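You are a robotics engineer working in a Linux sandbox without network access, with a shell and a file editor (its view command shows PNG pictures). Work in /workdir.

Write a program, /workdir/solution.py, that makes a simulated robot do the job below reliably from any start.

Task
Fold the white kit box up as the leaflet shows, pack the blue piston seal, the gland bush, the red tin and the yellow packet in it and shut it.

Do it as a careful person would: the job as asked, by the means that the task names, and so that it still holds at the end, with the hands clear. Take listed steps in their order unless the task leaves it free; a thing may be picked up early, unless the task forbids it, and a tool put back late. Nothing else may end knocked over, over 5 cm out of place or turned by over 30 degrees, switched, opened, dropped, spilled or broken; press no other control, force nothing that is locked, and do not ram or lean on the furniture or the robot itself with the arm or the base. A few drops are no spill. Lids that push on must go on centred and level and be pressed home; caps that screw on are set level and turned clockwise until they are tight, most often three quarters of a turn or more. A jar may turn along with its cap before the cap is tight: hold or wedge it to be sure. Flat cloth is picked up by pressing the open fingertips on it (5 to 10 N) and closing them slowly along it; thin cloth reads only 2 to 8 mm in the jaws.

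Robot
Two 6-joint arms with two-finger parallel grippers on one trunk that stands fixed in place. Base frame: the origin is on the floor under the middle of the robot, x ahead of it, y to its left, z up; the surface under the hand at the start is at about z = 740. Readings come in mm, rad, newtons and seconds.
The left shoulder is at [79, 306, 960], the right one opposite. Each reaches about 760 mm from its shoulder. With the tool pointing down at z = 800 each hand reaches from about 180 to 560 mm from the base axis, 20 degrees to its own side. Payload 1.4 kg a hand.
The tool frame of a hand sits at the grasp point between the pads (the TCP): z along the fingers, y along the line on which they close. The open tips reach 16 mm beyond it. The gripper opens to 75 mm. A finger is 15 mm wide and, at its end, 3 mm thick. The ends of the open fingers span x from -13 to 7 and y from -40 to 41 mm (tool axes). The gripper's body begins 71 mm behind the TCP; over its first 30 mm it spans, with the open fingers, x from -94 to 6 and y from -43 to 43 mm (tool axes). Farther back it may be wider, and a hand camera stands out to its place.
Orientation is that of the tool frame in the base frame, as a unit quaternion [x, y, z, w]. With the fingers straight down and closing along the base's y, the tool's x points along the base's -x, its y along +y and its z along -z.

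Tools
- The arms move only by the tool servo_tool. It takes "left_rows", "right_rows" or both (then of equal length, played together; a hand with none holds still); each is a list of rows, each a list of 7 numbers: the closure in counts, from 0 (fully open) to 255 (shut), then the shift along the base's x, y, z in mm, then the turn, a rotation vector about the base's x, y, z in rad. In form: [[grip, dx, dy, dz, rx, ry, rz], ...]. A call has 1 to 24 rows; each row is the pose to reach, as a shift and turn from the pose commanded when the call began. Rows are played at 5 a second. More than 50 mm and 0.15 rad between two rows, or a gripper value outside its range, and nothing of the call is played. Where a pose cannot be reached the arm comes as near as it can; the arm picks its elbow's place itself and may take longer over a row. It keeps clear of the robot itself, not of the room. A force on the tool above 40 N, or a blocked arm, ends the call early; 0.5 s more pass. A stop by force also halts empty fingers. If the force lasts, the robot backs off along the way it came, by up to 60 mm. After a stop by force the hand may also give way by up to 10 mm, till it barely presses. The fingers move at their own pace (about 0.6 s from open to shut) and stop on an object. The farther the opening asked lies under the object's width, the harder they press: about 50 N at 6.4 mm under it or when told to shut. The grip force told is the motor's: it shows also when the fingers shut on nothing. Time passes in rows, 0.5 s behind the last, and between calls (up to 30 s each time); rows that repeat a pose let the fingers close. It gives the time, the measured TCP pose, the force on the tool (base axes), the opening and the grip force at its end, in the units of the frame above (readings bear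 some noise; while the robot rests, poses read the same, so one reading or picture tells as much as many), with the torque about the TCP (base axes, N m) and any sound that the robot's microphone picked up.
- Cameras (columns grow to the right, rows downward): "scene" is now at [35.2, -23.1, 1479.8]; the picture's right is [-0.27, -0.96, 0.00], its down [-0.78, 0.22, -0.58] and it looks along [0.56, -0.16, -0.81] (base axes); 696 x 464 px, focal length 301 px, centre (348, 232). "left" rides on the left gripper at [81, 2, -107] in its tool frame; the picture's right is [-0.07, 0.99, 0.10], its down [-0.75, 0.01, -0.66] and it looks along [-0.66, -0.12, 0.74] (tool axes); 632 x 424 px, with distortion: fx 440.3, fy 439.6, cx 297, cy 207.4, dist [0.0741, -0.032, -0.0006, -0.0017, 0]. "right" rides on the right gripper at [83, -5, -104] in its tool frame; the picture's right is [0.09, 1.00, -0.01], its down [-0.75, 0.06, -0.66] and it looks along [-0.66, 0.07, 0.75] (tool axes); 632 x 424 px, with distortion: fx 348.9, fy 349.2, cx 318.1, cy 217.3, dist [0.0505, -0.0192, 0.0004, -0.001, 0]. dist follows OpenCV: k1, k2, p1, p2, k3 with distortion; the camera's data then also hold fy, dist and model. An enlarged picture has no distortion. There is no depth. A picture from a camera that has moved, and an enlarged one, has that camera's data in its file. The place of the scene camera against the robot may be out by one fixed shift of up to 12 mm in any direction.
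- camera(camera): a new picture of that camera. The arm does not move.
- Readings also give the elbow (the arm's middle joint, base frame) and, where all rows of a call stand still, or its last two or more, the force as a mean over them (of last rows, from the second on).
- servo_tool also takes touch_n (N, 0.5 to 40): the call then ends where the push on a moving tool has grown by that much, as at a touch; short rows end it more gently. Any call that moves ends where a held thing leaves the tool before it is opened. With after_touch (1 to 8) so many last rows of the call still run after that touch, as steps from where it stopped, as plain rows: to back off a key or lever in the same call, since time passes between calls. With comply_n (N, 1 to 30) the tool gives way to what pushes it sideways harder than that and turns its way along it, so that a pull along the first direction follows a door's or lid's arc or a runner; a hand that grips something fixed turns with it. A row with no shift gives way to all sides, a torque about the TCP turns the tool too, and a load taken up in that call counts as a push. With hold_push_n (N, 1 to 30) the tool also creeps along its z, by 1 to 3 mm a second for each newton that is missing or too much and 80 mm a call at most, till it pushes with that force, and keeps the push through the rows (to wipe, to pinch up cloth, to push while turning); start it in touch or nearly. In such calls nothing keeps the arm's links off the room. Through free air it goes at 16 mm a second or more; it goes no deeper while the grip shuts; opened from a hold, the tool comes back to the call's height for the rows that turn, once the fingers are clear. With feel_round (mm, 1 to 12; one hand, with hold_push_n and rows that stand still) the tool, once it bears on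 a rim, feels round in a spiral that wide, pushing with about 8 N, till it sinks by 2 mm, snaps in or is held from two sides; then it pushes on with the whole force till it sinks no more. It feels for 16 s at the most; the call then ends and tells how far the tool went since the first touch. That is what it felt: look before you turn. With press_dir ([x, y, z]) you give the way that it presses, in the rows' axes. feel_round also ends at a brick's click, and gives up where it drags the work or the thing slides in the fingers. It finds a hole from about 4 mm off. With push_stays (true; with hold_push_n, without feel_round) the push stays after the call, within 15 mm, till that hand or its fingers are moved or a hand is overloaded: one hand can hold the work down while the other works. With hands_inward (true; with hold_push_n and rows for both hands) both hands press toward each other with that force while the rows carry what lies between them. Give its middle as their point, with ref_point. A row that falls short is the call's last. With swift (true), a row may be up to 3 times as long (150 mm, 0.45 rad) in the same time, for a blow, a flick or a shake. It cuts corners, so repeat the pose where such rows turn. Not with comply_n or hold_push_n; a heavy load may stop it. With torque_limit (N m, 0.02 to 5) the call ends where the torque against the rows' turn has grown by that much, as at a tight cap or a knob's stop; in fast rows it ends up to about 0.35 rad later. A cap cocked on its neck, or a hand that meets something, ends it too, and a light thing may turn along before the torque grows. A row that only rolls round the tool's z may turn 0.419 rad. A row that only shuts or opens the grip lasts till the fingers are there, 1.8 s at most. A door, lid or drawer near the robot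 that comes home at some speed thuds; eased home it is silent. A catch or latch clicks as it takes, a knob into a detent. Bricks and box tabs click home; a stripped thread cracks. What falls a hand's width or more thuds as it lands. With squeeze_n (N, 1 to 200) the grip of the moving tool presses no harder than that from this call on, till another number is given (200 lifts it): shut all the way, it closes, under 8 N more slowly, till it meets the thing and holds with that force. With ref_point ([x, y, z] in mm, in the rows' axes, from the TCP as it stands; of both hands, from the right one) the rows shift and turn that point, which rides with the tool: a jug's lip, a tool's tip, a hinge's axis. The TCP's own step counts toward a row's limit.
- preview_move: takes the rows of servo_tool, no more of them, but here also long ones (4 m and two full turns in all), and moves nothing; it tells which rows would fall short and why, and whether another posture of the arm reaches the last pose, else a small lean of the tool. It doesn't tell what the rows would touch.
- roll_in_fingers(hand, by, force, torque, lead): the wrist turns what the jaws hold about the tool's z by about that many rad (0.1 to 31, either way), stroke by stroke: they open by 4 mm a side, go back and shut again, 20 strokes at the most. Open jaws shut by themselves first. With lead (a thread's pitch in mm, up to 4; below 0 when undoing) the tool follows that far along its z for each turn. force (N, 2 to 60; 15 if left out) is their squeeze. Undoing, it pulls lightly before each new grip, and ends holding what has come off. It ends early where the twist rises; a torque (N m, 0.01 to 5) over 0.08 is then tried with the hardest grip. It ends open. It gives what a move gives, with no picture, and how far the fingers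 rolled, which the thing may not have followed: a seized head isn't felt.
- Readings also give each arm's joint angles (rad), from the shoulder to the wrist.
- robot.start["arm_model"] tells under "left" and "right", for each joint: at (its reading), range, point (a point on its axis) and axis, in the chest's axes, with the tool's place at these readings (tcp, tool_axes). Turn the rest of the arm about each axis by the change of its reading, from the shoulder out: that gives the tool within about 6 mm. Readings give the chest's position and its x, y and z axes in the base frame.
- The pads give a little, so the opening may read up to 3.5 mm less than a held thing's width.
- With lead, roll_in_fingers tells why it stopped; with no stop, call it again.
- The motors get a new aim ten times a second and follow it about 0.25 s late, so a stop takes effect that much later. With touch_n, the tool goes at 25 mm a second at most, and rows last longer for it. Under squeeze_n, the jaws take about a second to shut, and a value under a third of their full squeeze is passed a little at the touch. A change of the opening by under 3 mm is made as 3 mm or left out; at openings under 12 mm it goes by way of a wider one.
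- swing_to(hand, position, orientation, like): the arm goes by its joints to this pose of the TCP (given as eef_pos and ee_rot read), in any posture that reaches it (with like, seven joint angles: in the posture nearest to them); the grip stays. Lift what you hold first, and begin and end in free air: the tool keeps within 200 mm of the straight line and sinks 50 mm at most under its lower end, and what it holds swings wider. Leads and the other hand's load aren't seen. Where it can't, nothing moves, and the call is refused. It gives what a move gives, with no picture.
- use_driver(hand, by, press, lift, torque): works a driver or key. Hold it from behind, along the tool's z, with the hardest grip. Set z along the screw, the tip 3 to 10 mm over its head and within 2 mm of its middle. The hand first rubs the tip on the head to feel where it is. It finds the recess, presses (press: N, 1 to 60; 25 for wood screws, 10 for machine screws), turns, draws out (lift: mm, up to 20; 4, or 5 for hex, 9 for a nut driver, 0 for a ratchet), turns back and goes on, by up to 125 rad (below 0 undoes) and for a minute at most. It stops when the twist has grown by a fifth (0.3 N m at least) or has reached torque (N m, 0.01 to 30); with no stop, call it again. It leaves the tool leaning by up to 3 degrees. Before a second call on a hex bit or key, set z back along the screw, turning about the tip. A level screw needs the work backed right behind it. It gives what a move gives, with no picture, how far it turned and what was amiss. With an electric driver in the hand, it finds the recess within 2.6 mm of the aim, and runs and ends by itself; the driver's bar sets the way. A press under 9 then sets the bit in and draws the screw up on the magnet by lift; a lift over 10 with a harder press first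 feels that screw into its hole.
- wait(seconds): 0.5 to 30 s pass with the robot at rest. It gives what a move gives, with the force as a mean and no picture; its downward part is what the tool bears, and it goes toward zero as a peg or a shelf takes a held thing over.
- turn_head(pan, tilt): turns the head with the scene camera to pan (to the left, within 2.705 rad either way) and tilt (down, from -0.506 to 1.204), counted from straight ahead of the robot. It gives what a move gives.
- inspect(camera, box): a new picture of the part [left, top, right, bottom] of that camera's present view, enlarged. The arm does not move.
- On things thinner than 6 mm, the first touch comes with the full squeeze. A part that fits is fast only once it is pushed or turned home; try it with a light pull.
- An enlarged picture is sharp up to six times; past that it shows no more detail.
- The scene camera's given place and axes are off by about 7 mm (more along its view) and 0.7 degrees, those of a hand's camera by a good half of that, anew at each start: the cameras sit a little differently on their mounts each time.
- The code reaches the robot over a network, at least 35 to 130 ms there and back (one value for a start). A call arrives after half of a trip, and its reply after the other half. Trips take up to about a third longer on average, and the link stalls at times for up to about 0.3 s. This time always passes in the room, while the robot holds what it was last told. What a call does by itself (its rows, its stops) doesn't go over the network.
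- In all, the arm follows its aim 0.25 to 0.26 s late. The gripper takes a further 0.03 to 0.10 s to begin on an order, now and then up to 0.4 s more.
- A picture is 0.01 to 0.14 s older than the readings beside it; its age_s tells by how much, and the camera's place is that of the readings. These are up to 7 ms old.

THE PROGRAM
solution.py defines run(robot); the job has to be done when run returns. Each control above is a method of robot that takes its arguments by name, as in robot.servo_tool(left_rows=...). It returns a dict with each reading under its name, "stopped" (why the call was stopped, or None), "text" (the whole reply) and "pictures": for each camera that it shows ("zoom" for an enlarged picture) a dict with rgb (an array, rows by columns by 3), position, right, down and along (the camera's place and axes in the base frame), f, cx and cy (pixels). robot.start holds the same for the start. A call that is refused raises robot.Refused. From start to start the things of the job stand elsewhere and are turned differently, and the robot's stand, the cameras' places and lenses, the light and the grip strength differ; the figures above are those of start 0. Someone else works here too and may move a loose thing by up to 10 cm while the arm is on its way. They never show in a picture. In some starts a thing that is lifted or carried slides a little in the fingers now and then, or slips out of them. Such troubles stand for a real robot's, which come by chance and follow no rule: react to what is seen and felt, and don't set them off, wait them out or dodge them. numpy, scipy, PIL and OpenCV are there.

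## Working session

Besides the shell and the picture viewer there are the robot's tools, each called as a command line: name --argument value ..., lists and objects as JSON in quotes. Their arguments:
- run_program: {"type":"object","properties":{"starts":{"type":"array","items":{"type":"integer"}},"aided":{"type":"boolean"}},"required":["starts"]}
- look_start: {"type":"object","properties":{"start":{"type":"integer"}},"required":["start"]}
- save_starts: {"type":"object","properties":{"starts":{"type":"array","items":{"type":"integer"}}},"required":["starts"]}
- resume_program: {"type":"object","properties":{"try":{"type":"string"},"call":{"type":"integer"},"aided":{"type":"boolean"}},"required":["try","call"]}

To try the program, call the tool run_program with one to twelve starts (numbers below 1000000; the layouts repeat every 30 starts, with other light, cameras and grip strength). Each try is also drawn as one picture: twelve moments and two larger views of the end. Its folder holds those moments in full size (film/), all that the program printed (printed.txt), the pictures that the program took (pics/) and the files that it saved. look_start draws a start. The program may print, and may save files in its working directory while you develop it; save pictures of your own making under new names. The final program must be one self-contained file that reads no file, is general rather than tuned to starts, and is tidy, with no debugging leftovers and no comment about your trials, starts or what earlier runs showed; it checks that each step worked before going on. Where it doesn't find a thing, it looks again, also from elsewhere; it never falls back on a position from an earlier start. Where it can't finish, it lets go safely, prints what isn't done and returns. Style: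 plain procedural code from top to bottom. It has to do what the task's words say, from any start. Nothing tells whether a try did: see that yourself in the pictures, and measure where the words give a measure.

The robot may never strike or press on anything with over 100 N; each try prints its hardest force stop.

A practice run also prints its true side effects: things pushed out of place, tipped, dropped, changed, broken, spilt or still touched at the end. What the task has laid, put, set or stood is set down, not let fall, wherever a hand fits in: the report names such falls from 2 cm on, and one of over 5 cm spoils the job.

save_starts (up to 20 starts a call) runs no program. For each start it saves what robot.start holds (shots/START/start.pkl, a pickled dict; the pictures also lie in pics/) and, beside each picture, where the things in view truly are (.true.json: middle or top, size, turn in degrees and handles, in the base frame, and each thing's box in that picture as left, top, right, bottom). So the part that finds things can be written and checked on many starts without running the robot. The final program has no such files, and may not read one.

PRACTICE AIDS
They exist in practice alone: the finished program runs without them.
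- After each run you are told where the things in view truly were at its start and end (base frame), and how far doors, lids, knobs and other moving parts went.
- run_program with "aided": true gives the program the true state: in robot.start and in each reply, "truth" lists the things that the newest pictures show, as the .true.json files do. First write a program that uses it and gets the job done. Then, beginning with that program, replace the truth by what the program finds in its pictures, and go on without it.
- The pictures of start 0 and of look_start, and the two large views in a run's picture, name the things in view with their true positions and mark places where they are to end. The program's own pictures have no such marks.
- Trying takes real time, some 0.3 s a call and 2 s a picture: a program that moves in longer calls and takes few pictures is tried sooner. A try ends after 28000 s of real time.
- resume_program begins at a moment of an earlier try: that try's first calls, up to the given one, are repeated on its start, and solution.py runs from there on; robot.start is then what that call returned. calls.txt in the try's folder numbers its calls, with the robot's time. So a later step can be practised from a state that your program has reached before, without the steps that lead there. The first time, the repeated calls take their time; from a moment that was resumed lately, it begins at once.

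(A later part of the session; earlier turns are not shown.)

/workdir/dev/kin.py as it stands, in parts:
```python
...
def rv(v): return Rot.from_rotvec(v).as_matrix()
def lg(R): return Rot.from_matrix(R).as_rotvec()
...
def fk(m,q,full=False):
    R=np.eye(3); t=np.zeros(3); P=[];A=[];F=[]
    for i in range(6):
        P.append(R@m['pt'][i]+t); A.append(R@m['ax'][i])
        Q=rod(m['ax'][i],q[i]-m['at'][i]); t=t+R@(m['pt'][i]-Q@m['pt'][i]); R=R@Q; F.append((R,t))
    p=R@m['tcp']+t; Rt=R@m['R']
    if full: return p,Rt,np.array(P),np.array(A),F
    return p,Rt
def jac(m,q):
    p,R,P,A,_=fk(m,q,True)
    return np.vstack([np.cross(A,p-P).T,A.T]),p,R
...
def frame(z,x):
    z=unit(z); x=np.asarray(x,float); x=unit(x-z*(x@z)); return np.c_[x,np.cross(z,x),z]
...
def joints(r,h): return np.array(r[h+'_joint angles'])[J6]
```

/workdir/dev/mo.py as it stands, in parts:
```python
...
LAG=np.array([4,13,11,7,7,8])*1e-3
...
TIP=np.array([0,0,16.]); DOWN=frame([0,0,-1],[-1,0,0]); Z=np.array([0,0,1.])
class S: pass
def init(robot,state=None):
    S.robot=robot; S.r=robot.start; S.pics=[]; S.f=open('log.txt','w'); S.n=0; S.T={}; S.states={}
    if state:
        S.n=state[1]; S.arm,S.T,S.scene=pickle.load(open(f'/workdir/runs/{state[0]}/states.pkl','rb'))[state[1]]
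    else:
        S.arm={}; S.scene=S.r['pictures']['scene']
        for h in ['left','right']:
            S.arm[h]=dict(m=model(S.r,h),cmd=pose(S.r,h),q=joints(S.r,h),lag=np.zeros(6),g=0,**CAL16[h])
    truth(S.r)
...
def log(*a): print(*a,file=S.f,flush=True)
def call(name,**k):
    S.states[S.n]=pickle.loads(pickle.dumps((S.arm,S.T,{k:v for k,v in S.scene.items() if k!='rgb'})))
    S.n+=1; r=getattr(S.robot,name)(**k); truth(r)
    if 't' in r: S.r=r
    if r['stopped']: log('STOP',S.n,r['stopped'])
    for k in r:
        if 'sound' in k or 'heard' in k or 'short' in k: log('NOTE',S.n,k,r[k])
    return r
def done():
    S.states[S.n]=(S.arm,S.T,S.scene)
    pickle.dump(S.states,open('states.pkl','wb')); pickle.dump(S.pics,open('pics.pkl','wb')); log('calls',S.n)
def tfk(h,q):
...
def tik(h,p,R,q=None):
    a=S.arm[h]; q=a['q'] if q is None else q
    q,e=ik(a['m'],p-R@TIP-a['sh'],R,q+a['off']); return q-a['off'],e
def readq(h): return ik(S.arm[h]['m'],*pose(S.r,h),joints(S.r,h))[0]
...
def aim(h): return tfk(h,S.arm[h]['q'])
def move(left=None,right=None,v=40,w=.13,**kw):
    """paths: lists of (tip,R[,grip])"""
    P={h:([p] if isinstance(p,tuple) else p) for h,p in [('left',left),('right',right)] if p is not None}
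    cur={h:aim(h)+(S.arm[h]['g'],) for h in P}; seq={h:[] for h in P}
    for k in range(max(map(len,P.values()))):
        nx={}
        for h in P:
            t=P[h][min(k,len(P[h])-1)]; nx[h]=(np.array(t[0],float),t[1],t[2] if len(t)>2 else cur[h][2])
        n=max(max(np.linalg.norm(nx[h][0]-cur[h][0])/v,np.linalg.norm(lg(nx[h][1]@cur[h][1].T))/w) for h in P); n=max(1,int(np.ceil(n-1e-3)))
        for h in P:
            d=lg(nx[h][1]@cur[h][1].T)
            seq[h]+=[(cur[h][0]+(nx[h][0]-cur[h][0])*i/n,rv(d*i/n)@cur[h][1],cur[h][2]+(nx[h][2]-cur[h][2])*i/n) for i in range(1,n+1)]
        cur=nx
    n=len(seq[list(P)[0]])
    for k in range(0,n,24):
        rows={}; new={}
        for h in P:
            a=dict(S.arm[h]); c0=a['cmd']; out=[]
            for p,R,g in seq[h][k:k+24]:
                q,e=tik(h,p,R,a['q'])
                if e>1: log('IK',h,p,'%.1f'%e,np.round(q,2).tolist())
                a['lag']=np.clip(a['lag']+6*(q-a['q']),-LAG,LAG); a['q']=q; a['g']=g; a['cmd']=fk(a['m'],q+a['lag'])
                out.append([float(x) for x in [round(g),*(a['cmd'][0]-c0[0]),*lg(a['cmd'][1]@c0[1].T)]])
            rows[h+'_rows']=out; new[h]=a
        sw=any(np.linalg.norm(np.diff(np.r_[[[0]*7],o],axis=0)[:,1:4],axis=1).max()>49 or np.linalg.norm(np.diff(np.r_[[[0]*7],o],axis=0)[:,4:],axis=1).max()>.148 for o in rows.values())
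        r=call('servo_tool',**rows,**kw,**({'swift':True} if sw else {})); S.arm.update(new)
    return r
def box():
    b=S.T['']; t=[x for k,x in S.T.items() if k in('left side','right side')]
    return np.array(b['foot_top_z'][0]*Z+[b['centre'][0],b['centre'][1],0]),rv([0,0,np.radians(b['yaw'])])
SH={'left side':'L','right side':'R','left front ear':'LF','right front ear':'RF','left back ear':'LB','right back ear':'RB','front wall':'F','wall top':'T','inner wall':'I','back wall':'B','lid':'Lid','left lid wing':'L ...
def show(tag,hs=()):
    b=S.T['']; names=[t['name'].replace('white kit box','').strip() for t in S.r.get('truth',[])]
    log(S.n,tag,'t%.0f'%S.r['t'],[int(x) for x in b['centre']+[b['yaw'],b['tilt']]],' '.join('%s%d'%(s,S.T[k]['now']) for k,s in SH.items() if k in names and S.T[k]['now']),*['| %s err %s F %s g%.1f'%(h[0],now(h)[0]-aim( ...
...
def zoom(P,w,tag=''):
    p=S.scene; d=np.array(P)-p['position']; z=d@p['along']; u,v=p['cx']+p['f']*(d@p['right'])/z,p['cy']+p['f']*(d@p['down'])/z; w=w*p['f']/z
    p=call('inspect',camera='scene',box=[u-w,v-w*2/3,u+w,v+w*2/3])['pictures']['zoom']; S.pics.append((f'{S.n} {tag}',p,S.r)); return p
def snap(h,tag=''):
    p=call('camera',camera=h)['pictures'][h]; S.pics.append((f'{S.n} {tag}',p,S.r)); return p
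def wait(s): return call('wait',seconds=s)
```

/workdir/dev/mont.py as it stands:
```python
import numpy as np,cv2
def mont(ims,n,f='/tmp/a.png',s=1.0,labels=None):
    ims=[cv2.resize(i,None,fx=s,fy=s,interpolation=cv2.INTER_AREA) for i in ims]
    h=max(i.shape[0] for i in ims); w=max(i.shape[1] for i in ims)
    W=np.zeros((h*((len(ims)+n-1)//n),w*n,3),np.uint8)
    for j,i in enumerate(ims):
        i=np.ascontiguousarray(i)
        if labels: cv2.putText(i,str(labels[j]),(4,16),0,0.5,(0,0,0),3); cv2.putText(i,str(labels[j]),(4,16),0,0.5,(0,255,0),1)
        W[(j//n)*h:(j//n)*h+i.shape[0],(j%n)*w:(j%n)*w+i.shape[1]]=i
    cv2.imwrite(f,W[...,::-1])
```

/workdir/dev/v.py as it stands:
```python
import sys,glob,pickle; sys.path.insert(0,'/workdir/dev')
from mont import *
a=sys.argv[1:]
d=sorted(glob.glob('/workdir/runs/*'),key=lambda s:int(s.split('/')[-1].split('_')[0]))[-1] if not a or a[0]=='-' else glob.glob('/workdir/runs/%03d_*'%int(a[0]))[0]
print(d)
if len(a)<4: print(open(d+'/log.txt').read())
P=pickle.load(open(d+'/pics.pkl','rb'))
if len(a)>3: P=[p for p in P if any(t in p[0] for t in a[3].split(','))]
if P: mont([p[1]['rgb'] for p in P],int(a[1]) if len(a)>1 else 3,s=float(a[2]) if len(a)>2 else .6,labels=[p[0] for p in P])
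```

View /tmp/a.png

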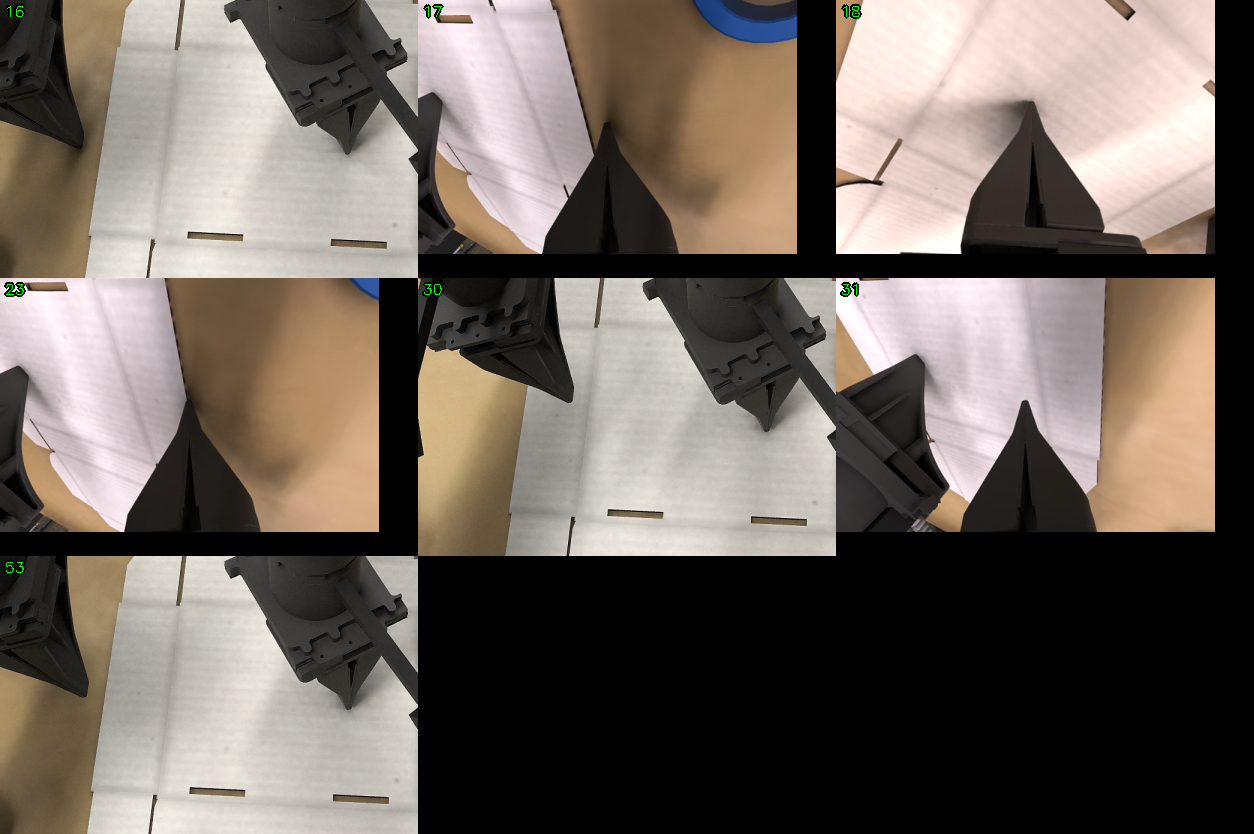

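```bash
cd /workdir; cat > solution.py <<'E'
import sys; sys.path.insert(0,'/workdir/dev')
from mo import *
def run(robot):
    init(robot,('006_start16',10))
    try: go()
    finally: done()
def go():
    c,B=box(); W=lambda *p:c+B@np.array(p,float)
    RR=rv([0,0,.5])@DOWN
    move(right=[(W(30,0,10),RR),(W(65,0,10),RR),(W(65,0,-20),RR)],v=10); show('press',['right'])
    for mode,tilt in [('open',10),('open',20),('open',30),('open',45),('shut',0),('shut',15),('edge',0),('edge',-5),('edge',8)]:
      for push in [6,14]:
        t=np.radians(tilt)
        if mode=='edge': RL=frame(B@[np.sin(t),0,-np.cos(t)],B@[-1,0,0]); o=RL@[6,0,0]
        else: RL=frame(B@[np.sin(t),0,-np.cos(t)],B@[0,-1,0]); o=RL@[0,-37.5,0]*(mode=='open')
        g=0 if mode=='open' else 255
        move(left=(W(-145,0,25)+o,RL,g))
        move(left=[(W(-142,0,-4)+o,RL),(W(-131+push,0,-3)+o,RL)],v=6); show(f'{mode} {tilt} {push}',['left'])
        move(left=(W(-131+push,0,10)+o,RL),v=3); show('   up',['left'])
        move(left=(W(-150,0,15)+o,RL),v=10)
        if S.T['left side']['now']>1: show('   rel')
E
```

```text
(no output)
```

resume_program --try "006_start16" --call 10 --aided true

```text
start 16: the program ran to its end; ended at 125 s after 73 calls; force stops 0; side effects: sk box is still touched; picture: runs/007_start16/film.png
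truly, at the start (base frame, mm): white kit box middle [361.0, 7.0, 735.0], turned -92.0 degrees; blue piston seal middle [283.0, 229.0, 742.0], turned 62.0 degrees; white kit box inside top [363.0, 7.0, 737.0], turned -92.0 degrees; gland bush middle [517.0, 226.0, 742.0], turned -103.0 degrees; red tin middle [344.0, -291.0, 743.0], turned -123.0 degrees; yellow packet middle [295.0, -184.0, 743.0], turned -99.0 degrees; white kit box left front ear middle [266.0, 120.0, 735.0], turned to -0.0 degrees (shut 90.0, open 0.0); white kit box right side middle [357.0, -102.0, 735.0], turned to 0.0 degrees (shut 90.0, open 0.0); white kit box left side middle [365.0, 116.0, 735.0], turned to 0.0 degrees (shut 90.0, open 0.0); white kit box right front ear middle [257.0, -98.0, 735.0], turned to -0.0 degrees (shut 90.0, open 0.0); white kit box front wall middle [264.0, 11.0, 735.0], turned to -0.0 degrees (shut 90.0, open 0.0); white kit box wall top middle [238.0, 12.0, 735.0], turned to -0.0 degrees (shut 90.0, open 0.0); white kit box right back ear middle [453.0, -106.0, 735.0], turned to 0.0 degrees (shut 90.0, open 0.0); white kit box inner wall middle [213.0, 13.0, 735.0], turned to 0.0 degrees (shut 90.0, open 0.0); white kit box left back ear middle [461.0, 112.0, 735.0], turned to 0.0 degrees (shut 90.0, open 0.0); white kit box back wall middle [458.0, 3.0, 735.0], turned to -0.0 degrees (shut 90.0, open 0.0)
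truly, at the end (base frame, mm): white kit box middle [361.0, 5.0, 735.0], turned -92.0 degrees; blue piston seal middle [283.0, 229.0, 742.0], turned 62.0 degrees; white kit box inside top [362.0, 5.0, 737.0], turned -92.0 degrees; gland bush middle [517.0, 226.0, 742.0], turned -103.0 degrees; red tin middle [344.0, -291.0, 743.0], turned -123.0 degrees; yellow packet middle [295.0, -184.0, 743.0], turned -99.0 degrees; white kit box right side middle [357.0, -104.0, 735.0], turned to 0.3 degrees (shut 90.0, open 0.0); white kit box left side middle [364.0, 114.0, 736.0], turned to 1.3 degrees (shut 90.0, open 0.0); white kit box right back ear middle [453.0, -107.0, 735.0], turned to -0.0 degrees (shut 90.0, open 0.0); white kit box right front ear middle [258.0, -100.0, 735.0], turned to -0.0 degrees (shut 90.0, open 0.0); white kit box back wall middle [457.0, 2.0, 735.0], turned to 0.0 degrees (shut 90.0, open 0.0); white kit box front wall middle [264.0, 9.0, 735.0], turned to 0.0 degrees (shut 90.0, open 0.0); white kit box left front ear middle [265.0, 118.0, 736.0], turned to -0.0 degrees (shut 90.0, open 0.0); white kit box left back ear middle [461.0, 111.0, 736.0], turned to -0.0 degrees (shut 90.0, open 0.0); white kit box wall top middle [238.0, 9.0, 735.0], turned to -0.0 degrees (shut 90.0, open 0.0); white kit box inner wall middle [213.0, 10.0, 735.0], turned to -0.0 degrees (shut 90.0, open 0.0)
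truly, parts that move: white kit box left front ear turns from 90 (shut) to 0 (open) degrees: -0 at the start, -0 to -0 on the way, -0 at the end; white kit box right side turns from 90 (shut) to 0 (open) degrees: 0 at the start, 0 to 0.4 on the way, 0.3 at the end; white kit box left side turns from 90 (shut) to 0 (open) degrees: 0 at the start, 0 to 1.4 on the way, 1.3 at the end; white kit box right front ear turns from 90 (shut) to 0 (open) degrees: -0 at the start, -0 to -0 on the way, -0 at the end; white kit box front wall turns from 90 (shut) to 0 (open) degrees: -0 at the start, -0 to -0 on the way, 0 at the end; white kit box wall top turns from 90 (shut) to 0 (open) degrees: -0 at the start, -0 to -0 on the way, -0 at the end; white kit box right back ear turns from 90 (shut) to 0 (open) degrees: 0 at the start, 0 to 0 on the way, -0 at the end; white kit box inner wall turns from 90 (shut) to 0 (open) degrees: 0 at the start, 0 to 0 on the way, -0 at the end
```

```bash
cd /workdir; python3 dev/v.py | cut -c1-130; head -12 runs/007*/calls.txt | tr '\n' ';'
```

```text
/workdir/runs/007_start16
11 press t12 [361, 7, 735, -92, 0]  | r err [ 1.4  1.4 19.2] F [-2.7 -0.4 11.3] g0.0
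13 open 10 6 t15 [361, 7, 735, -92, 0]  | l err [-1.5  5.9  0.9] F [-3.   2.4  1.7] g75.1
14    up t17 [361, 7, 735, -92, 0] L1 | l err [ 2.   2.3 -0. ] F [-1.4  0.1 -1.5] g75.1
15    rel t18 [361, 7, 735, -92, 0] L1
17 open 10 14 t21 [361, 7, 735, -92, 0] L1 | l err [-2.  11.4  0.4] F [-1.5  2.8  2.6] g75.1
18    up t23 [361, 7, 735, -92, 0] L0 R0 | l err [-1.2  5.6 -3. ] F [ 0.1  1.9 -0.6] g75.1
21 open 20 6 t28 [361, 7, 735, -92, 0] L0 R0 | l err [1.2 6.5 1.1] F [-0.4  2.2  1.8] g75.1
22    up t29 [361, 7, 735, -92, 0] L1 R0 | l err [ 2.2  2.8 -2.1] F [ 0.1 -0.2 -1. ] g75.1
25 open 20 14 t34 [361, 7, 735, -92, 0] L1 R0 | l err [-0.6 11.1  0.2] F [-1.7  1.8  4.2] g75.1
26    up t35 [361, 7, 735, -92, 0] L1 R0 | l err [-0.3  6.  -5.4] F [-0.4  1.2 -2.4] g75.1
29 open 30 6 t40 [361, 7, 735, -92, 0] L1 R0 | l err [-0.4 16.   0.5] F [-2.9  5.7  5. ] g75.1
30    up t42 [361, 7, 735, -92, 0] L1 R0 | l err [ 3.1  1.9 -1. ] F [ 0.8 -0.6 -1. ] g75.1
33 open 30 14 t46 [361, 7, 735, -92, 0] L1 R0 | l err [ 1.3 19.1  0.3] F [1.4 8.3 8.7] g75.1
34    up t48 [361, 5, 735, -92, 0] L0 R0 | l err [ 2.2  3.7 -1.2] F [-1.1  0.7 -1.5] g75.1
37 open 45 6 t53 [361, 5, 735, -92, 0] L0 R0 | l err [0.7 2.3 2.8] F [-0.1  1.5  0.3] g75.1
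38    up t54 [361, 5, 735, -92, 0] L0 R0 | l err [-1.2  0.5 -1.7] F [ 1.8 -0.2 -1.4] g75.1
41 open 45 14 t59 [361, 5, 735, -92, 0] L0 R0 | l err [2.9 8.9 2.2] F [2.4 4.5 2.6] g75.1
42    up t60 [361, 5, 735, -92, 0] L0 R0 | l err [-1.2  3.4 -3.5] F [ 2.   0.6 -1.4] g75.1
45 shut 0 6 t66 [361, 5, 735, -92, 0] L0 R0 | l err [-1.   5.6  1.2] F [-1.8  2.3  1.5] g0.0
46    up t67 [361, 5, 735, -92, 0] L1 R0 | l err [3.4 0.7 1.5] F [ 0.5  0.9 -1.2] g0.0
47    rel t69 [361, 5, 735, -92, 0] L1 R0
49 shut 0 14 t72 [361, 5, 735, -92, 0] L0 R0 | l err [-1.5 12.7  1.5] F [-1.   4.7  1. ] g0.0
50    up t74 [361, 5, 735, -92, 0] L1 R0 | l err [ 2.2  4.  -0.4] F [ 0.4  0.8 -0.3] g0.0
53 shut 15 6 t78 [361, 5, 735, -92, 0] L1 R0 | l err [-2.3  9.5  1.4] F [-0.6  3.2  3.9] g0.0
54    up t80 [361, 5, 735, -92, 0] L1 R0 | l err [ 1.8  2.1 -1.1] F [ 0.3  0.3 -1.8] g0.0
55    rel t81 [361, 5, 735, -92, 0] L1 R0
57 shut 15 14 t84 [361, 5, 735, -92, 0] L1 R0 | l err [ 0.1 15.6  1.5] F [-1.5  4.6  4.3] g0.0
58    up t86 [361, 5, 735, -92, 0] L1 R0 | l err [ 0.6  3.9 -1.5] F [ 1.3 -0.2 -1.5] g0.0
59    rel t88 [361, 5, 735, -92, 0] L1 R0
61 edge 0 6 t92 [361, 5, 735, -92, 0] L1 R0 | l err [-3.6 19.1  1.5] F [-1.   0.3  5.4] g0.0
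62    up t94 [361, 5, 735, -92, 0] L1 R0 | l err [-3.1 18.8 -3.1] F [ 0.1  0.8 -1.1] g0.0
63    rel t95 [361, 5, 735, -92, 0] L1 R0
65 edge 0 14 t98 [361, 5, 735, -92, 0] L1 R0 | l err [-6.6 44.8  1.6] F [-2.2  3.8  5.6] g0.0
66    up t100 [361, 5, 735, -92, 0] L1 R0 | l err [-3.2 30.6 -2.9] F [ 0.   0.1 -0.9] g0.0
67    rel t101 [361, 5, 735, -92, 0] L1 R0
69 edge -5 6 t104 [361, 5, 735, -92, 0] L1 R0 | l err [-7.  46.6  1.7] F [-2.2  3.1  4.7] g0.0
70    up t106 [361, 5, 735, -92, 0] L1 R0 | l err [ -6.7  45.6 -10.9] F [0.3 1.5 0.4] g0.0
71    rel t107 [361, 5, 735, -92, 0] L1 R0
73 edge -5 14 t110 [361, 5, 735, -92, 0] L1 R0 | l err [-4.7 61.2  1.6] F [-2.8  3.5 10.3] g0.0
74    up t112 [361, 5, 735, -92, 0] L1 R0 | l err [ -6.3  55.2 -10.6] F [ 1.4 -0.1  0.5] g0.0
75    rel t113 [361, 5, 735, -92, 0] L1 R0
77 edge 8 6 t116 [361, 5, 735, -92, 0] L1 R0 | l err [-5.9 63.5  1.4] F [-4.6  3.4 13.3] g0.0
78    up t118 [361, 5, 735, -92, 0] L1 R0 | l err [ -5.9  58.6 -10.5] F [1.4 1.5 0.4] g0.0
79    rel t119 [361, 5, 735, -92, 0] L1 R0
81 edge 8 14 t122 [361, 5, 735, -92, 0] L1 R0 | l err [-1.9 69.2  1.5] F [-1.9  4.9 11.5] g0.0
82    up t124 [361, 5, 735, -92, 0] L1 R0 | l err [ -2.2  65.9 -10.6] F [-0.2  3.2  1.4] g0.0
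83    rel t125 [361, 5, 735, -92, 0] L1 R0
calls 83

1 1.2 s turn_head;2 1.3 s camera;3 2.9 s servo_tool;4 4.7 s servo_tool;5 5.5 s servo_tool;6 6.2 s servo_tool;7 7.0 s servo_tool;8 7.8 s servo_tool;9 8.6 s servo_tool;10 9.4 s servo_tool;11 11.8 s servo_tool;12 12.9 s servo_tool;
```

```bash
cd /workdir; python3 - <<'E'
s=open('dev/mo.py').read()
s=s.replace("""    for k in r:
        if 'sound' in k or 'heard' in k or 'short' in k: log('NOTE',S.n,k,r[k])
""","""    if name not in('camera','inspect'):
      for l in r['text'].split('\\n'):
        if not l.startswith(('t:','left_','right_','chest','head','left joints allow','right joints allow')): log('NOTE',S.n,l)
""")
s=s.replace("    if 't' in r: S.r=r\n","    if 't' in r: S.r=r; S.hist.append((S.n,name,k,{a:b for a,b in r.items() if a!='pictures'}))\n").replace("S.states={}","S.states={}; S.hist=[]").replace("log('calls',S.n)","pickle.dump(S.hist,open('hist.pkl','wb')); log('calls',S.n)")
open('dev/mo.py','w').write(s)
E
cat > solution.py <<'E'
import sys; sys.path.insert(0,'/workdir/dev')
from mo import *
def run(robot):
    init(robot,('007_start16',11))
    try: go()
    finally: done()
def go():
    c,B=box(); W=lambda *p:c+B@np.array(p,float)
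    for mode,tilt in [('open',20),('open',35),('open',50)]:
      for push in [25]:
        t=np.radians(tilt)
        RL=frame(B@[np.sin(t),0,-np.cos(t)],B@[0,-1,0]); o=RL@[0,-37.5,0]*(mode=='open')
        g=0 if mode=='open' else 255
        move(left=(W(-145,0,25)+o,RL,g)); show('free',['left'])
        move(left=[(W(-140,0,-2)+o,RL),(W(-131+push,0,-1)+o,RL)],v=6); show(f'{mode} {tilt} {push}',['left'])
        for z in [4,8,12,16,22]:
            if z in(4,12,22): S.pics.append((f'{tilt} {z}',call('inspect',camera='left',box=[380,100,560,220])['pictures']['zoom'],S.r))
            move(left=(W(-131+push,0,z)+o,RL),v=1.5); show('   up %d'%z,['left'])
        move(left=(W(-150,0,15)+o,RL),v=10)
        show('   rel',['left'])
E
```

```text
(no output)
```

resume_program --try "007_start16" --call 11 --aided true

```text
start 16: the program ran to its end; ended at 48 s after 33 calls; force stops 1, the hardest at 40 N; side effects: the hand isn't clear of sk box; picture: runs/008_start16/film.png
truly, at the start (base frame, mm): white kit box middle [361.0, 7.0, 735.0], turned -92.0 degrees; blue piston seal middle [283.0, 229.0, 742.0], turned 62.0 degrees; white kit box inside top [363.0, 7.0, 737.0], turned -92.0 degrees; gland bush middle [517.0, 226.0, 742.0], turned -103.0 degrees; red tin middle [344.0, -291.0, 743.0], turned -123.0 degrees; yellow packet middle [295.0, -184.0, 743.0], turned -99.0 degrees; white kit box left front ear middle [266.0, 120.0, 735.0], turned to -0.0 degrees (shut 90.0, open 0.0); white kit box right side middle [357.0, -102.0, 735.0], turned to 0.0 degrees (shut 90.0, open 0.0); white kit box left side middle [365.0, 116.0, 735.0], turned to 0.0 degrees (shut 90.0, open 0.0); white kit box right front ear middle [257.0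, -98.0, 735.0], turned to -0.0 degrees (shut 90.0, open 0.0); white kit box front wall middle [264.0, 11.0, 735.0], turned to -0.0 degrees (shut 90.0, open 0.0); white kit box wall top middle [238.0, 12.0, 735.0], turned to -0.0 degrees (shut 90.0, open 0.0); white kit box right back ear middle [453.0, -106.0, 735.0], turned to 0.0 degrees (shut 90.0, open 0.0); white kit box inner wall middle [213.0, 13.0, 735.0], turned to 0.0 degrees (shut 90.0, open 0.0); white kit box left back ear middle [461.0, 112.0, 735.0], turned to 0.0 degrees (shut 90.0, open 0.0); white kit box back wall middle [458.0, 3.0, 735.0], turned to -0.0 degrees (shut 90.0, open 0.0)
truly, at the end (base frame, mm): white kit box middle [361.0, 1.0, 735.0], turned -92.0 degrees; blue piston seal middle [283.0, 229.0, 742.0], turned 62.0 degrees; white kit box inside top [363.0, 1.0, 737.0], turned -92.0 degrees; gland bush middle [517.0, 226.0, 742.0], turned -103.0 degrees; red tin middle [344.0, -291.0, 743.0], turned -123.0 degrees; yellow packet middle [295.0, -184.0, 743.0], turned -99.0 degrees; white kit box right side middle [357.0, -108.0, 735.0], turned to 0.8 degrees (shut 90.0, open 0.0); white kit box left side middle [365.0, 110.0, 735.0], turned to 0.7 degrees (shut 90.0, open 0.0); white kit box right back ear middle [453.0, -111.0, 735.0], turned to 0.0 degrees (shut 90.0, open 0.0); white kit box right front ear middle [258.0, -104.0, 735.0], turned to 0.0 degrees (shut 90.0, open 0.0); white kit box back wall middle [458.0, -2.0, 735.0], turned to -0.0 degrees (shut 90.0, open 0.0); white kit box left back ear middle [461.0, 107.0, 735.0], turned to 0.1 degrees (shut 90.0, open 0.0); white kit box front wall middle [264.0, 5.0, 735.0], turned to 0.0 degrees (shut 90.0, open 0.0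); white kit box left front ear middle [266.0, 114.0, 735.0], turned to 0.1 degrees (shut 90.0, open 0.0); white kit box wall top middle [238.0, 6.0, 735.0], turned to -0.0 degrees (shut 90.0, open 0.0); white kit box inner wall middle [213.0, 6.0, 735.0], turned to -0.0 degrees (shut 90.0, open 0.0)
truly, parts that move: white kit box left front ear turns from 90 (shut) to 0 (open) degrees: -0 at the start, -0 to 0.1 on the way, 0.1 at the end; white kit box right side turns from 90 (shut) to 0 (open) degrees: 0 at the start, 0 to 0.8 on the way, 0.8 at the end; white kit box left side turns from 90 (shut) to 0 (open) degrees: 0 at the start, 0 to 6 on the way, 0.7 at the end; white kit box right front ear turns from 90 (shut) to 0 (open) degrees: -0 at the start, -0 to -0 on the way, 0 at the end; white kit box front wall turns from 90 (shut) to 0 (open) degrees: -0 at the start, -0 to -0 on the way, 0 at the end; white kit box wall top turns from 90 (shut) to 0 (open) degrees: -0 at the start, -0 to -0 on the way, -0 at the end; white kit box right back ear turns from 90 (shut) to 0 (open) degrees: 0 at the start, 0 to 0 on the way, 0 at the end; white kit box inner wall turns from 90 (shut) to 0 (open) degrees: 0 at the start, 0 to 0 on the way, -0 at the end
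```

```bash
cd /workdir; python3 dev/v.py | cut -c1-230
```

```text
/workdir/runs/008_start16
12 free t13 [361, 7, 735, -92, 0]  | l err [ 1.7 -0.5  0.8] F [-1.8  1.1 -0.2] g75.1
13 open 20 25 t16 [361, 7, 735, -92, 0]  | l err [ 1.2 20.6 -2.8] F [-1.7  5.4  4.2] g75.1
15    up 4 t17 [361, 7, 735, -92, 0] L1 | l err [ 1.2 20.3 -6.3] F [-1.9  5.1 -1.8] g75.1
16    up 8 t18 [361, 7, 735, -92, 0] L2 | l err [ 0.9 20.2 -9.7] F [ 1.7  4.  -1.2] g75.1
18    up 12 t19 [361, 7, 736, -92, 1] L5 R0 B0 | l err [ 1.  20.3 -8.6] F [ 0.   3.  -2.9] g75.1
19    up 16 t21 [361, 6, 736, -92, 1] L6 R0 B0 | l err [  0.9  20.  -11.8] F [ 0.9  4.4 -3.7] g75.1
NOTE 21 left hand out of reach, approached as far as the arm can: row 2 (row 2: the arm would meet the other arm; short by 3.0 mm and 0.0 rad)
21    up 22 t22 [361, 6, 736, -92, 1] L6 R0 B0 | l err [  0.8  20.  -17.8] F [ 0.2  4.4 -2.5] g75.1
22    rel t23 [361, 6, 735, -92, 0] L0 R0 | l err [-2.7  0.7 -8.5] F [ 2.9  0.1 -0.9] g75.1
23 free t25 [361, 6, 735, -92, 0] L0 R0 | l err [-1.7  1.2 -9.6] F [-0.4  0.3 -0.5] g75.1
24 open 35 25 t27 [361, 6, 735, -92, 0] L0 R0 | l err [ 1.9 32.3 -3.4] F [-1.4 13.5 16.6] g75.1
26    up 4 t29 [361, 4, 735, -92, 0] R0 LF0 LB0 | l err [ 4.7 16.4 -4.9] F [0.8 4.9 3.1] g75.1
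27    up 8 t30 [361, 4, 735, -92, 0] R0 LF0 LB0 | l err [ 4.7 16.4 -8.7] F [1.9 3.4 2.5] g75.1
29    up 12 t31 [361, 4, 735, -92, 0] R0 LF0 LB0 | l err [  4.7  16.3 -12.5] F [1.8 3.9 1.3] g75.1
30    up 16 t32 [361, 4, 735, -92, 0] L0 R0 LF0 LB0 | l err [  4.9  16.2 -15.6] F [ 2.2  3.8 -1.3] g75.1
32    up 22 t34 [361, 4, 735, -92, 0] L1 R0 LF0 LB0 | l err [ 1.3  2.3 -9.5] F [ 1.2 -0.2 -0.1] g75.1
33    rel t36 [361, 4, 735, -92, 0] L1 R0 LF0 LB0 | l err [ -1.8   0.3 -10.1] F [-0.5 -0.8  1.7] g75.1
34 free t37 [361, 4, 735, -92, 0] L1 R0 LF0 LB0 | l err [ -1.8   0.5 -11.4] F [-1.6  0.1 -0.2] g75.1
STOP 35 stopped in row 11 (left hand): the force on the tool passed its limit at 40 N (the readings are from after the stop); the commanded pose is now the measured one
NOTE 35 stops so far: 1, the hardest at 40 N
NOTE 35 stopped in row 11 (left hand): the force on the tool passed its limit at 40 N (the readings are from after the stop); the commanded pose is now the measured one
35 open 50 25 t40 [361, 1, 735, -92, 0] L0 R0 LF0 LB0 | l err [ 6.8 16.8 -0.2] F [ 0.7 -0.1  0.5] g74.8
NOTE 37 stops so far: 1, the hardest at 40 N
37    up 4 t41 [361, 1, 735, -92, 0] L0 R0 LF0 LB0 | l err [ 3.3 17.9 -4.7] F [-0.3 -0.2 -0.4] g75.1
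NOTE 38 stops so far: 1, the hardest at 40 N
38    up 8 t42 [361, 1, 735, -92, 0] L0 R0 LF0 LB0 | l err [ 1.4 18.6 -7.1] F [-0.3 -0.6 -1.7] g75.1
NOTE 40 stops so far: 1, the hardest at 40 N
40    up 12 t44 [361, 1, 735, -92, 0] L0 R0 LF0 LB0 | l err [ 1.1 18.6 -6.3] F [ 1.1 -0.5 -1.8] g75.1
NOTE 41 stops so far: 1, the hardest at 40 N
41    up 16 t45 [361, 1, 735, -92, 0] L0 R0 LF0 LB0 | l err [ 1.1 19.  -6.2] F [ 0.5 -0.4 -0.9] g75.1
NOTE 43 stops so far: 1, the hardest at 40 N
43    up 22 t46 [361, 1, 735, -92, 0] L0 R0 LF0 LB0 | l err [ 4.6 17.6 -4.4] F [ 1.6  0.7 -2.1] g75.1
NOTE 44 stops so far: 1, the hardest at 40 N
44    rel t48 [361, 1, 735, -92, 0] L0 R0 LF0 LB0 | l err [ 9.4 18.8 -1.4] F [-2.2 -0.7  0.7] g75.1
calls 44
```

View /tmp/a.png

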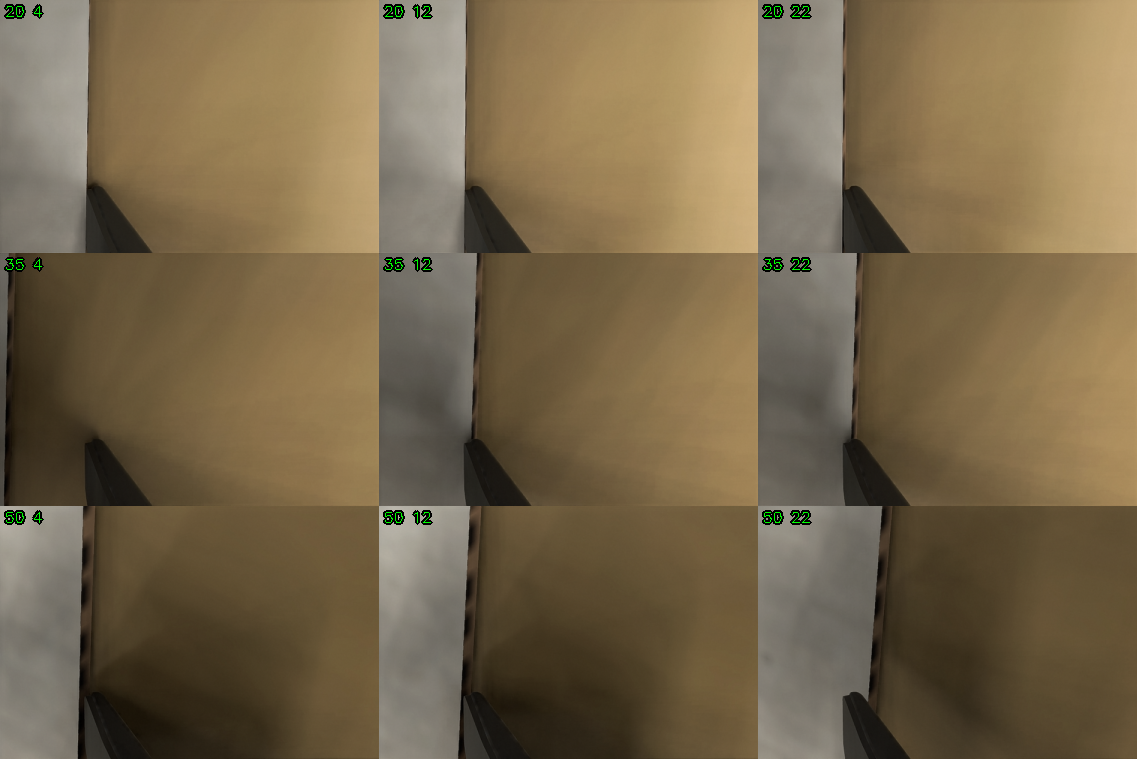

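```bash
cd /workdir; cat > /tmp/t5.py <<'E'
import sys,pickle; sys.path.insert(0,'/workdir/dev')
from mo import *
np.set_printoptions(precision=2)
H=pickle.load(open('runs/008_start16/hist.pkl','rb')); St=pickle.load(open('runs/008_start16/states.pkl','rb'))
X=[];Y=[]
for n,name,k,r in H:
    for h in ['left','right']:
        if n>=21 and h=='left' or n>34: continue
        a=St[n][0][h]; m=a['m']; q=joints(r,h); qc=a['q']+a['lag']; J,p,R=jac(m,q)
        tau=-J.T@np.r_[np.array(r[h+'_wrist_force'])*1e-3,r[h+'_moment']]
        X.append(qc-q);Y.append(tau)
X=np.array(X);Y=np.array(Y)
for i in range(6):
    k=X[:,i]@Y[:,i]/(X[:,i]@X[:,i]); print(i,round(k,1),np.std(Y[:,i]-k*X[:,i]).round(3),np.abs(Y[:,i]).max().round(2))
print([ (n,r['text']) for n,name,k,r in H if n==21][0][1][-400:], [list(r)[-8:] for n,name,k,r in H if n in(21,35)])
E
python3 /tmp/t5.py
```

```text
0 50.3 0.223 1.52
1 69.1 0.621 4.94
2 72.6 0.411 2.17
3 13.2 0.215 1.04
4 11.5 0.082 0.96
5 11.1 0.027 0.3
0.8, 13.4]
right_moment: [0.0, 0.09, -0.02]
right_finger_gap: 0.0
right_gripper_force: 41.9
right_joint angles: [0.679, 0.833, 0.0, 1.587, 0.679, 1.574, 0.197]
right_elbow: [228.0, -165.0, 1137.9]
left joints allow a turn about the tool's z of: [0.0, -1.571]
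chest position: [-0.2, 0.1, 960.1]
chest axes: [[1.0, 0.0, 0.0001], [0.0, 1.0, -0.0001], [-0.0001, 0.0001, 1.0]]
head pan, tilt: [0.0, 1.049] [['right_gripper_force', 'right_joint angles', 'right_elbow', "left joints allow a turn about the tool's z of", 'chest position', 'chest axes', 'head pan, tilt', 'truth'], ['right_elbow', "left joints allow a turn about the tool's z of", 'chest position', 'chest axes', 'head pan, tilt', 'stops so far', 'stopped in row 11 (left hand)', 'truth']]
```

```bash
cd /workdir; python3 - <<'E'
s=open('dev/mo.py').read()
s=s.replace("S.arm.update(new)\n","""S.arm.update(new)
        for h in S.arm:
            if r['stopped'] or h+' hand out of reach' in r['text']: resync(h)
        if r['stopped'] or 'out of reach' in r['text']: break
""")
s=s.replace("'left joints allow',","'left joints allow','stops so far',")
s+='''
KP=np.array([80,80,80,10,10,10.])
def resync(h):
    a=S.arm[h]; r=wait(1); q=readq(h); J,p,R=jac(a['m'],q)
    a['q']=q-J.T@np.r_[np.array(r[h+'_mean force'])*1e-3,r[h+'_moment']]/KP; a['lag']=np.zeros(6); a['cmd']=fk(a['m'],a['q'])
'''
open('dev/mo.py','w').write(s)
E
cat > solution.py <<'E'
import sys; sys.path.insert(0,'/workdir/dev')
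from mo import *
def run(robot):
    init(robot,('006_start16',3))
    try: go()
    finally: done()
def go():
    c,B=box(); W=lambda *p:c+B@np.array(p,float)
    RR=rv([0,0,1.0])@rv([0,-.5,0])@DOWN
    move(right=[(W(10,0,10),RR),(W(10,0,-20),RR)],v=10); show('press',['right'])
    t=np.radians(20)
    RL=frame(B@[np.sin(t),0,-np.cos(t)],B@[0,-1,0]); o=RL@[0,-5,0]; g=255-34
    move(left=(W(-145,0,25)+o,RL,g)); show('free',['left'])
    move(left=[(W(-138,0,0)+o,RL),(W(-131,0,0)+o,RL),(W(-131+25,0,3)+o,RL)],v=6); show(f'push',['left'])
    for z in [8,14,20,26]:
        move(left=(W(-131+25,0,z)+o,RL),v=2); show('   up %d'%z,['left'])
    zoom(W(-60,0,0),150); snap('left')
    if S.T['left side']['now']<5: return
    for a in [60,90,110,130,150,170]:
        arc=[(W(-86.5-34*np.cos(t),0,3+34*np.sin(t)),RL) for t in np.radians(np.linspace(50,a,6))]
        move(left=arc,v=10); show('a%d'%a,['left'])
        zoom(W(-60,0,0),150)
        move(left=(aim('left')[0]+B@[-40,0,40],RL),v=10); show('rel')
        wait(5); show('5s'); 
        if a==130: wait(30); show('30s')
        move(left=[(W(-140,0,60),RL,255),(W(-140,0,6),RL),(W(-120,0,6),RL)])
    zoom(W(-60,0,0),150)
E
sed -i 's/o=RL@\[0,-5,0\]; g=255-34/o=RL@[0,-15,0]; g=153/' solution.py
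```

```text
(no output)
```

resume_program --try "006_start16" --call 3 --aided true

```text
start 16: the program ran to its end; ended at 14 s after 9 calls; force stops 0; side effects: sk box is still touched; picture: runs/009_start16/film.png
truly, at the start (base frame, mm): white kit box middle [361.0, 7.0, 735.0], turned -92.0 degrees; blue piston seal middle [283.0, 229.0, 742.0], turned 62.0 degrees; white kit box inside top [363.0, 7.0, 737.0], turned -92.0 degrees; gland bush middle [517.0, 226.0, 742.0], turned -103.0 degrees; red tin middle [344.0, -291.0, 743.0], turned -123.0 degrees; yellow packet middle [295.0, -184.0, 743.0], turned -99.0 degrees; white kit box left front ear middle [266.0, 120.0, 735.0], turned to -0.0 degrees (shut 90.0, open 0.0); white kit box right side middle [357.0, -102.0, 735.0], turned to 0.0 degrees (shut 90.0, open 0.0); white kit box left side middle [365.0, 116.0, 735.0], turned to 0.0 degrees (shut 90.0, open 0.0); white kit box right front ear middle [257.0, -98.0, 735.0], turned to -0.0 degrees (shut 90.0, open 0.0); white kit box front wall middle [264.0, 11.0, 735.0], turned to -0.0 degrees (shut 90.0, open 0.0); white kit box wall top middle [238.0, 12.0, 735.0], turned to -0.0 degrees (shut 90.0, open 0.0); white kit box right back ear middle [453.0, -106.0, 735.0], turned to 0.0 degrees (shut 90.0, open 0.0); white kit box inner wall middle [213.0, 13.0, 735.0], turned to 0.0 degrees (shut 90.0, open 0.0); white kit box left back ear middle [461.0, 112.0, 735.0], turned to 0.0 degrees (shut 90.0, open 0.0); white kit box back wall middle [458.0, 3.0, 735.0], turned to -0.0 degrees (shut 90.0, open 0.0)
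truly, at the end (base frame, mm): white kit box middle [370.0, 17.0, 735.0], turned -93.0 degrees; blue piston seal middle [283.0, 229.0, 742.0], turned 62.0 degrees; white kit box inside top [372.0, 17.0, 737.0], turned -93.0 degrees; gland bush middle [517.0, 226.0, 742.0], turned -103.0 degrees; red tin middle [344.0, -291.0, 743.0], turned -123.0 degrees; yellow packet middle [295.0, -184.0, 743.0], turned -99.0 degrees; white kit box left side middle [375.0, 126.0, 735.0], turned to 0.0 degrees (shut 90.0, open 0.0); white kit box right side middle [366.0, -92.0, 735.0], turned to 0.0 degrees (shut 90.0, open 0.0); white kit box front wall middle [274.0, 21.0, 735.0], turned to 0.0 degrees (shut 90.0, open 0.0); white kit box left front ear middle [276.0, 130.0, 735.0], turned to 0.0 degrees (shut 90.0, open 0.0); white kit box back wall middle [467.0, 12.0, 735.0], turned to 0.0 degrees (shut 90.0, open 0.0); white kit box left back ear middle [471.0, 121.0, 735.0], turned to 0.0 degrees (shut 90.0, open 0.0); white kit box wall top middle [248.0, 22.0, 735.0], turned to -0.0 degrees (shut 90.0, open 0.0); white kit box right front ear middle [266.0, -88.0, 735.0], turned to 0.0 degrees (shut 90.0, open 0.0); white kit box right back ear middle [462.0, -97.0, 735.0], turned to 0.0 degrees (shut 90.0, open 0.0); white kit box inner wall middle [222.0, 23.0, 735.0], turned to -0.0 degrees (shut 90.0, open 0.0)
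truly, parts that move: white kit box left front ear turns from 90 (shut) to 0 (open) degrees: -0 at the start, -0 to -0 on the way, 0 at the end; white kit box right side turns from 90 (shut) to 0 (open) degrees: 0 at the start, 0 to 0 on the way, 0 at the end; white kit box left side turns from 90 (shut) to 0 (open) degrees: 0 at the start, 0 to 11.7 on the way, 0 at the end; white kit box right front ear turns from 90 (shut) to 0 (open) degrees: -0 at the start, -0 to -0 on the way, 0 at the end; white kit box front wall turns from 90 (shut) to 0 (open) degrees: -0 at the start, -0 to -0 on the way, 0 at the end; white kit box wall top turns from 90 (shut) to 0 (open) degrees: -0 at the start, -0 to -0 on the way, -0 at the end; white kit box right back ear turns from 90 (shut) to 0 (open) degrees: 0 at the start, 0 to 0 on the way, 0 at the end; white kit box inner wall turns from 90 (shut) to 0 (open) degrees: 0 at the start, 0 to 0 on the way, -0 at the end
```

```bash
cd /workdir; python3 dev/v.py - 3 .5| cut -c1-230
```

```text
/workdir/runs/009_start16
4 press t5 [370, 16, 735, -93, 0]  | r err [ 8.6  6.  23.2] F [-4.5 -3.9 15.6] g0.0
5 free t6 [370, 16, 735, -93, 0]  | l err [-0.1 -0.8  0.6] F [-2.7  1.1 -0.5] g29.9
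6 push t9 [370, 17, 735, -93, 0]  | l err [ 0.2 30.6 -5.6] F [-2.2  7.5  1.9] g30.7
7    up 8 t10 [370, 17, 735, -93, 0]  | l err [  0.3  30.6 -10.2] F [ 0.9  6.4 -1.3] g30.7
8    up 14 t12 [370, 17, 735, -93, 0] L5 | l err [  0.4  30.6 -11.7] F [-0.3  5.9 -2.2] g30.4
9    up 20 t13 [370, 17, 735, -93, 0] L11 | l err [  0.4  30.  -12.9] F [ 1.4  6.3 -4.5] g30.4
10    up 26 t14 [370, 17, 735, -93, 0]  | l err [-0.4  2.3 -0.9] F [ 0.3 -0.5 -1.2] g29.9
calls 12
```

View /tmp/a.png

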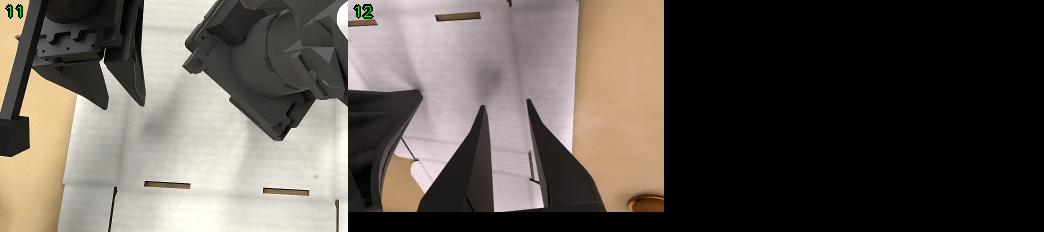

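```bash
cd /workdir; python3 - <<'E'
s=open('dev/mo.py').read()
a=s.index('def move('); b=s.index('def box(')
s=s[:a]+'''def push(h,q,F):
    m=S.arm[h]['m']; p,R,P,A,_=fk(m,q,True); return np.cross(A,p+R@TIP-P)@F*1e-3/KP
def move(left=None,right=None,v=40,w=.13,df=3,**kw):
    """paths: lists of (tip,R[,grip[,force]])"""
    P={h:([p] if isinstance(p,tuple) else p) for h,p in [('left',left),('right',right)] if p is not None}
    cur={h:aim(h)+(S.arm[h]['g'],S.arm[h].get('F',np.zeros(3))) for h in P}; seq={h:[] for h in P}
    for k in range(max(map(len,P.values()))):
        nx={}
        for h in P:
            t=P[h][min(k,len(P[h])-1)]; nx[h]=(np.array(t[0],float),t[1],t[2] if len(t)>2 and t[2] is not None else cur[h][2],np.array(t[3],float) if len(t)>3 else np.zeros(3))
        n=max(max(np.linalg.norm(nx[h][0]-cur[h][0])/v,np.linalg.norm(lg(nx[h][1]@cur[h][1].T))/w,np.linalg.norm(nx[h][3]-cur[h][3])/df) for h in P); n=max(1,int(np.ceil(n-1e-3)))
        for h in P:
            d=lg(nx[h][1]@cur[h][1].T); mix=lambda j,i:cur[h][j]+(nx[h][j]-cur[h][j])*i/n
            seq[h]+=[(mix(0,i),rv(d*i/n)@cur[h][1],mix(2,i),mix(3,i)) for i in range(1,n+1)]
        cur=nx
    n=len(seq[list(P)[0]])
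    for k in range(0,n,24):
        rows={}; new={}
        for h in P:
            a=dict(S.arm[h]); c0=a['cmd']; out=[]
            for p,R,g,F in seq[h][k:k+24]:
                q,e=tik(h,p,R,a['q'])
                if e>1: log('IK',h,p,'%.1f'%e,np.round(q,2).tolist())
                a['lag']=np.clip(a['lag']+2*(q-a['q']),-LAG,LAG); a['q']=q; a['g']=g; a['F']=F; a['cmd']=fk(a['m'],np.clip(q+a['lag']+push(h,q,F),a['m']['rng'][:,0]+.005,a['m']['rng'][:,1]-.005))
                out.append([float(x) for x in [round(g),*(a['cmd'][0]-c0[0]),*lg(a['cmd'][1]@c0[1].T)]])
            rows[h+'_rows']=out; new[h]=a
        sw=any(np.linalg.norm(np.diff(np.r_[[[0]*7],o],axis=0)[:,1:4],axis=1).max()>49 or np.linalg.norm(np.diff(np.r_[[[0]*7],o],axis=0)[:,4:],axis=1).max()>.148 for o in rows.values())
        r=call('servo_tool',**rows,**kw,**({'swift':True} if sw else {})); S.arm.update(new)
        for h in S.arm:
            if r['stopped'] or h+' hand out of reach' in r['text']: resync(h)
        if r['stopped'] or 'out of reach' in r['text']: break
    return r
def G(mm): return 255*(1-mm/75)
'''+s[b:]
open('dev/mo.py','w').write(s)
E
cat > solution.py <<'E'
import sys; sys.path.insert(0,'/workdir/dev')
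from mo import *
def run(robot):
    init(robot,('006_start16',3))
    try: go()
    finally: done()
def go():
    c,B=box(); W=lambda *p:c+B@np.array(p,float)
    RR=rv([0,0,1.0])@rv([0,-.5,0])@DOWN
    move(right=[(W(10,0,10),RR),(W(10,0,3),RR),(W(10,0,3),RR,255,-20*Z)],v=10); show('press',['right'])
    c,B=box()
    t=np.radians(25)
    RL=frame(B@[np.sin(t),0,-np.cos(t)],B@[0,-1,0]); o=RL@[0,-15,0]; g=G(30)
    move(left=(W(-145,0,25)+o,RL,g)); show('free',['left'])
    move(left=[(W(-138,0,0)+o,RL),(W(-131,0,-1)+o,RL),(W(-131,0,-1)+o,RL,g,B@[10,0,0])],v=6); show(f'push',['left'])
    for a in [0,8,16,24,32,45]:
        t=np.radians(a); n=np.array([np.sin(t),0,np.cos(t)]); u=np.array([-np.cos(t),0,np.sin(t)])
        move(left=(W(-86.5,0,-1)+B@u*44.5+o,RL,g,B@(-10*u+3*n)),v=2); show('   up %d'%a,['left'])
    zoom(W(-60,0,0),150); snap('left')
    if S.T['left side']['now']<5: return
    for a in [60,90,110,130,150,170]:
        arc=[(W(-86.5-34*np.cos(t),0,3+34*np.sin(t))+o*(a==60),RL,None,B@[3*np.sin(t),0,3*np.cos(t)]) for t in np.radians(np.linspace(50,a,6))]
        move(left=arc,v=10); show('a%d'%a,['left'])
        zoom(W(-60,0,0),150)
        move(left=(aim('left')[0]+B@[-50,0,40],RL),v=10); show('rel')
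        wait(5); show('5s'); 
        if a==130: wait(30); show('30s')
        move(left=[(W(-140,0,60),RL,255),(W(-140,0,4),RL),(W(-120,0,4),RL)])
    zoom(W(-60,0,0),150)
E
```

```text
(no output)
```

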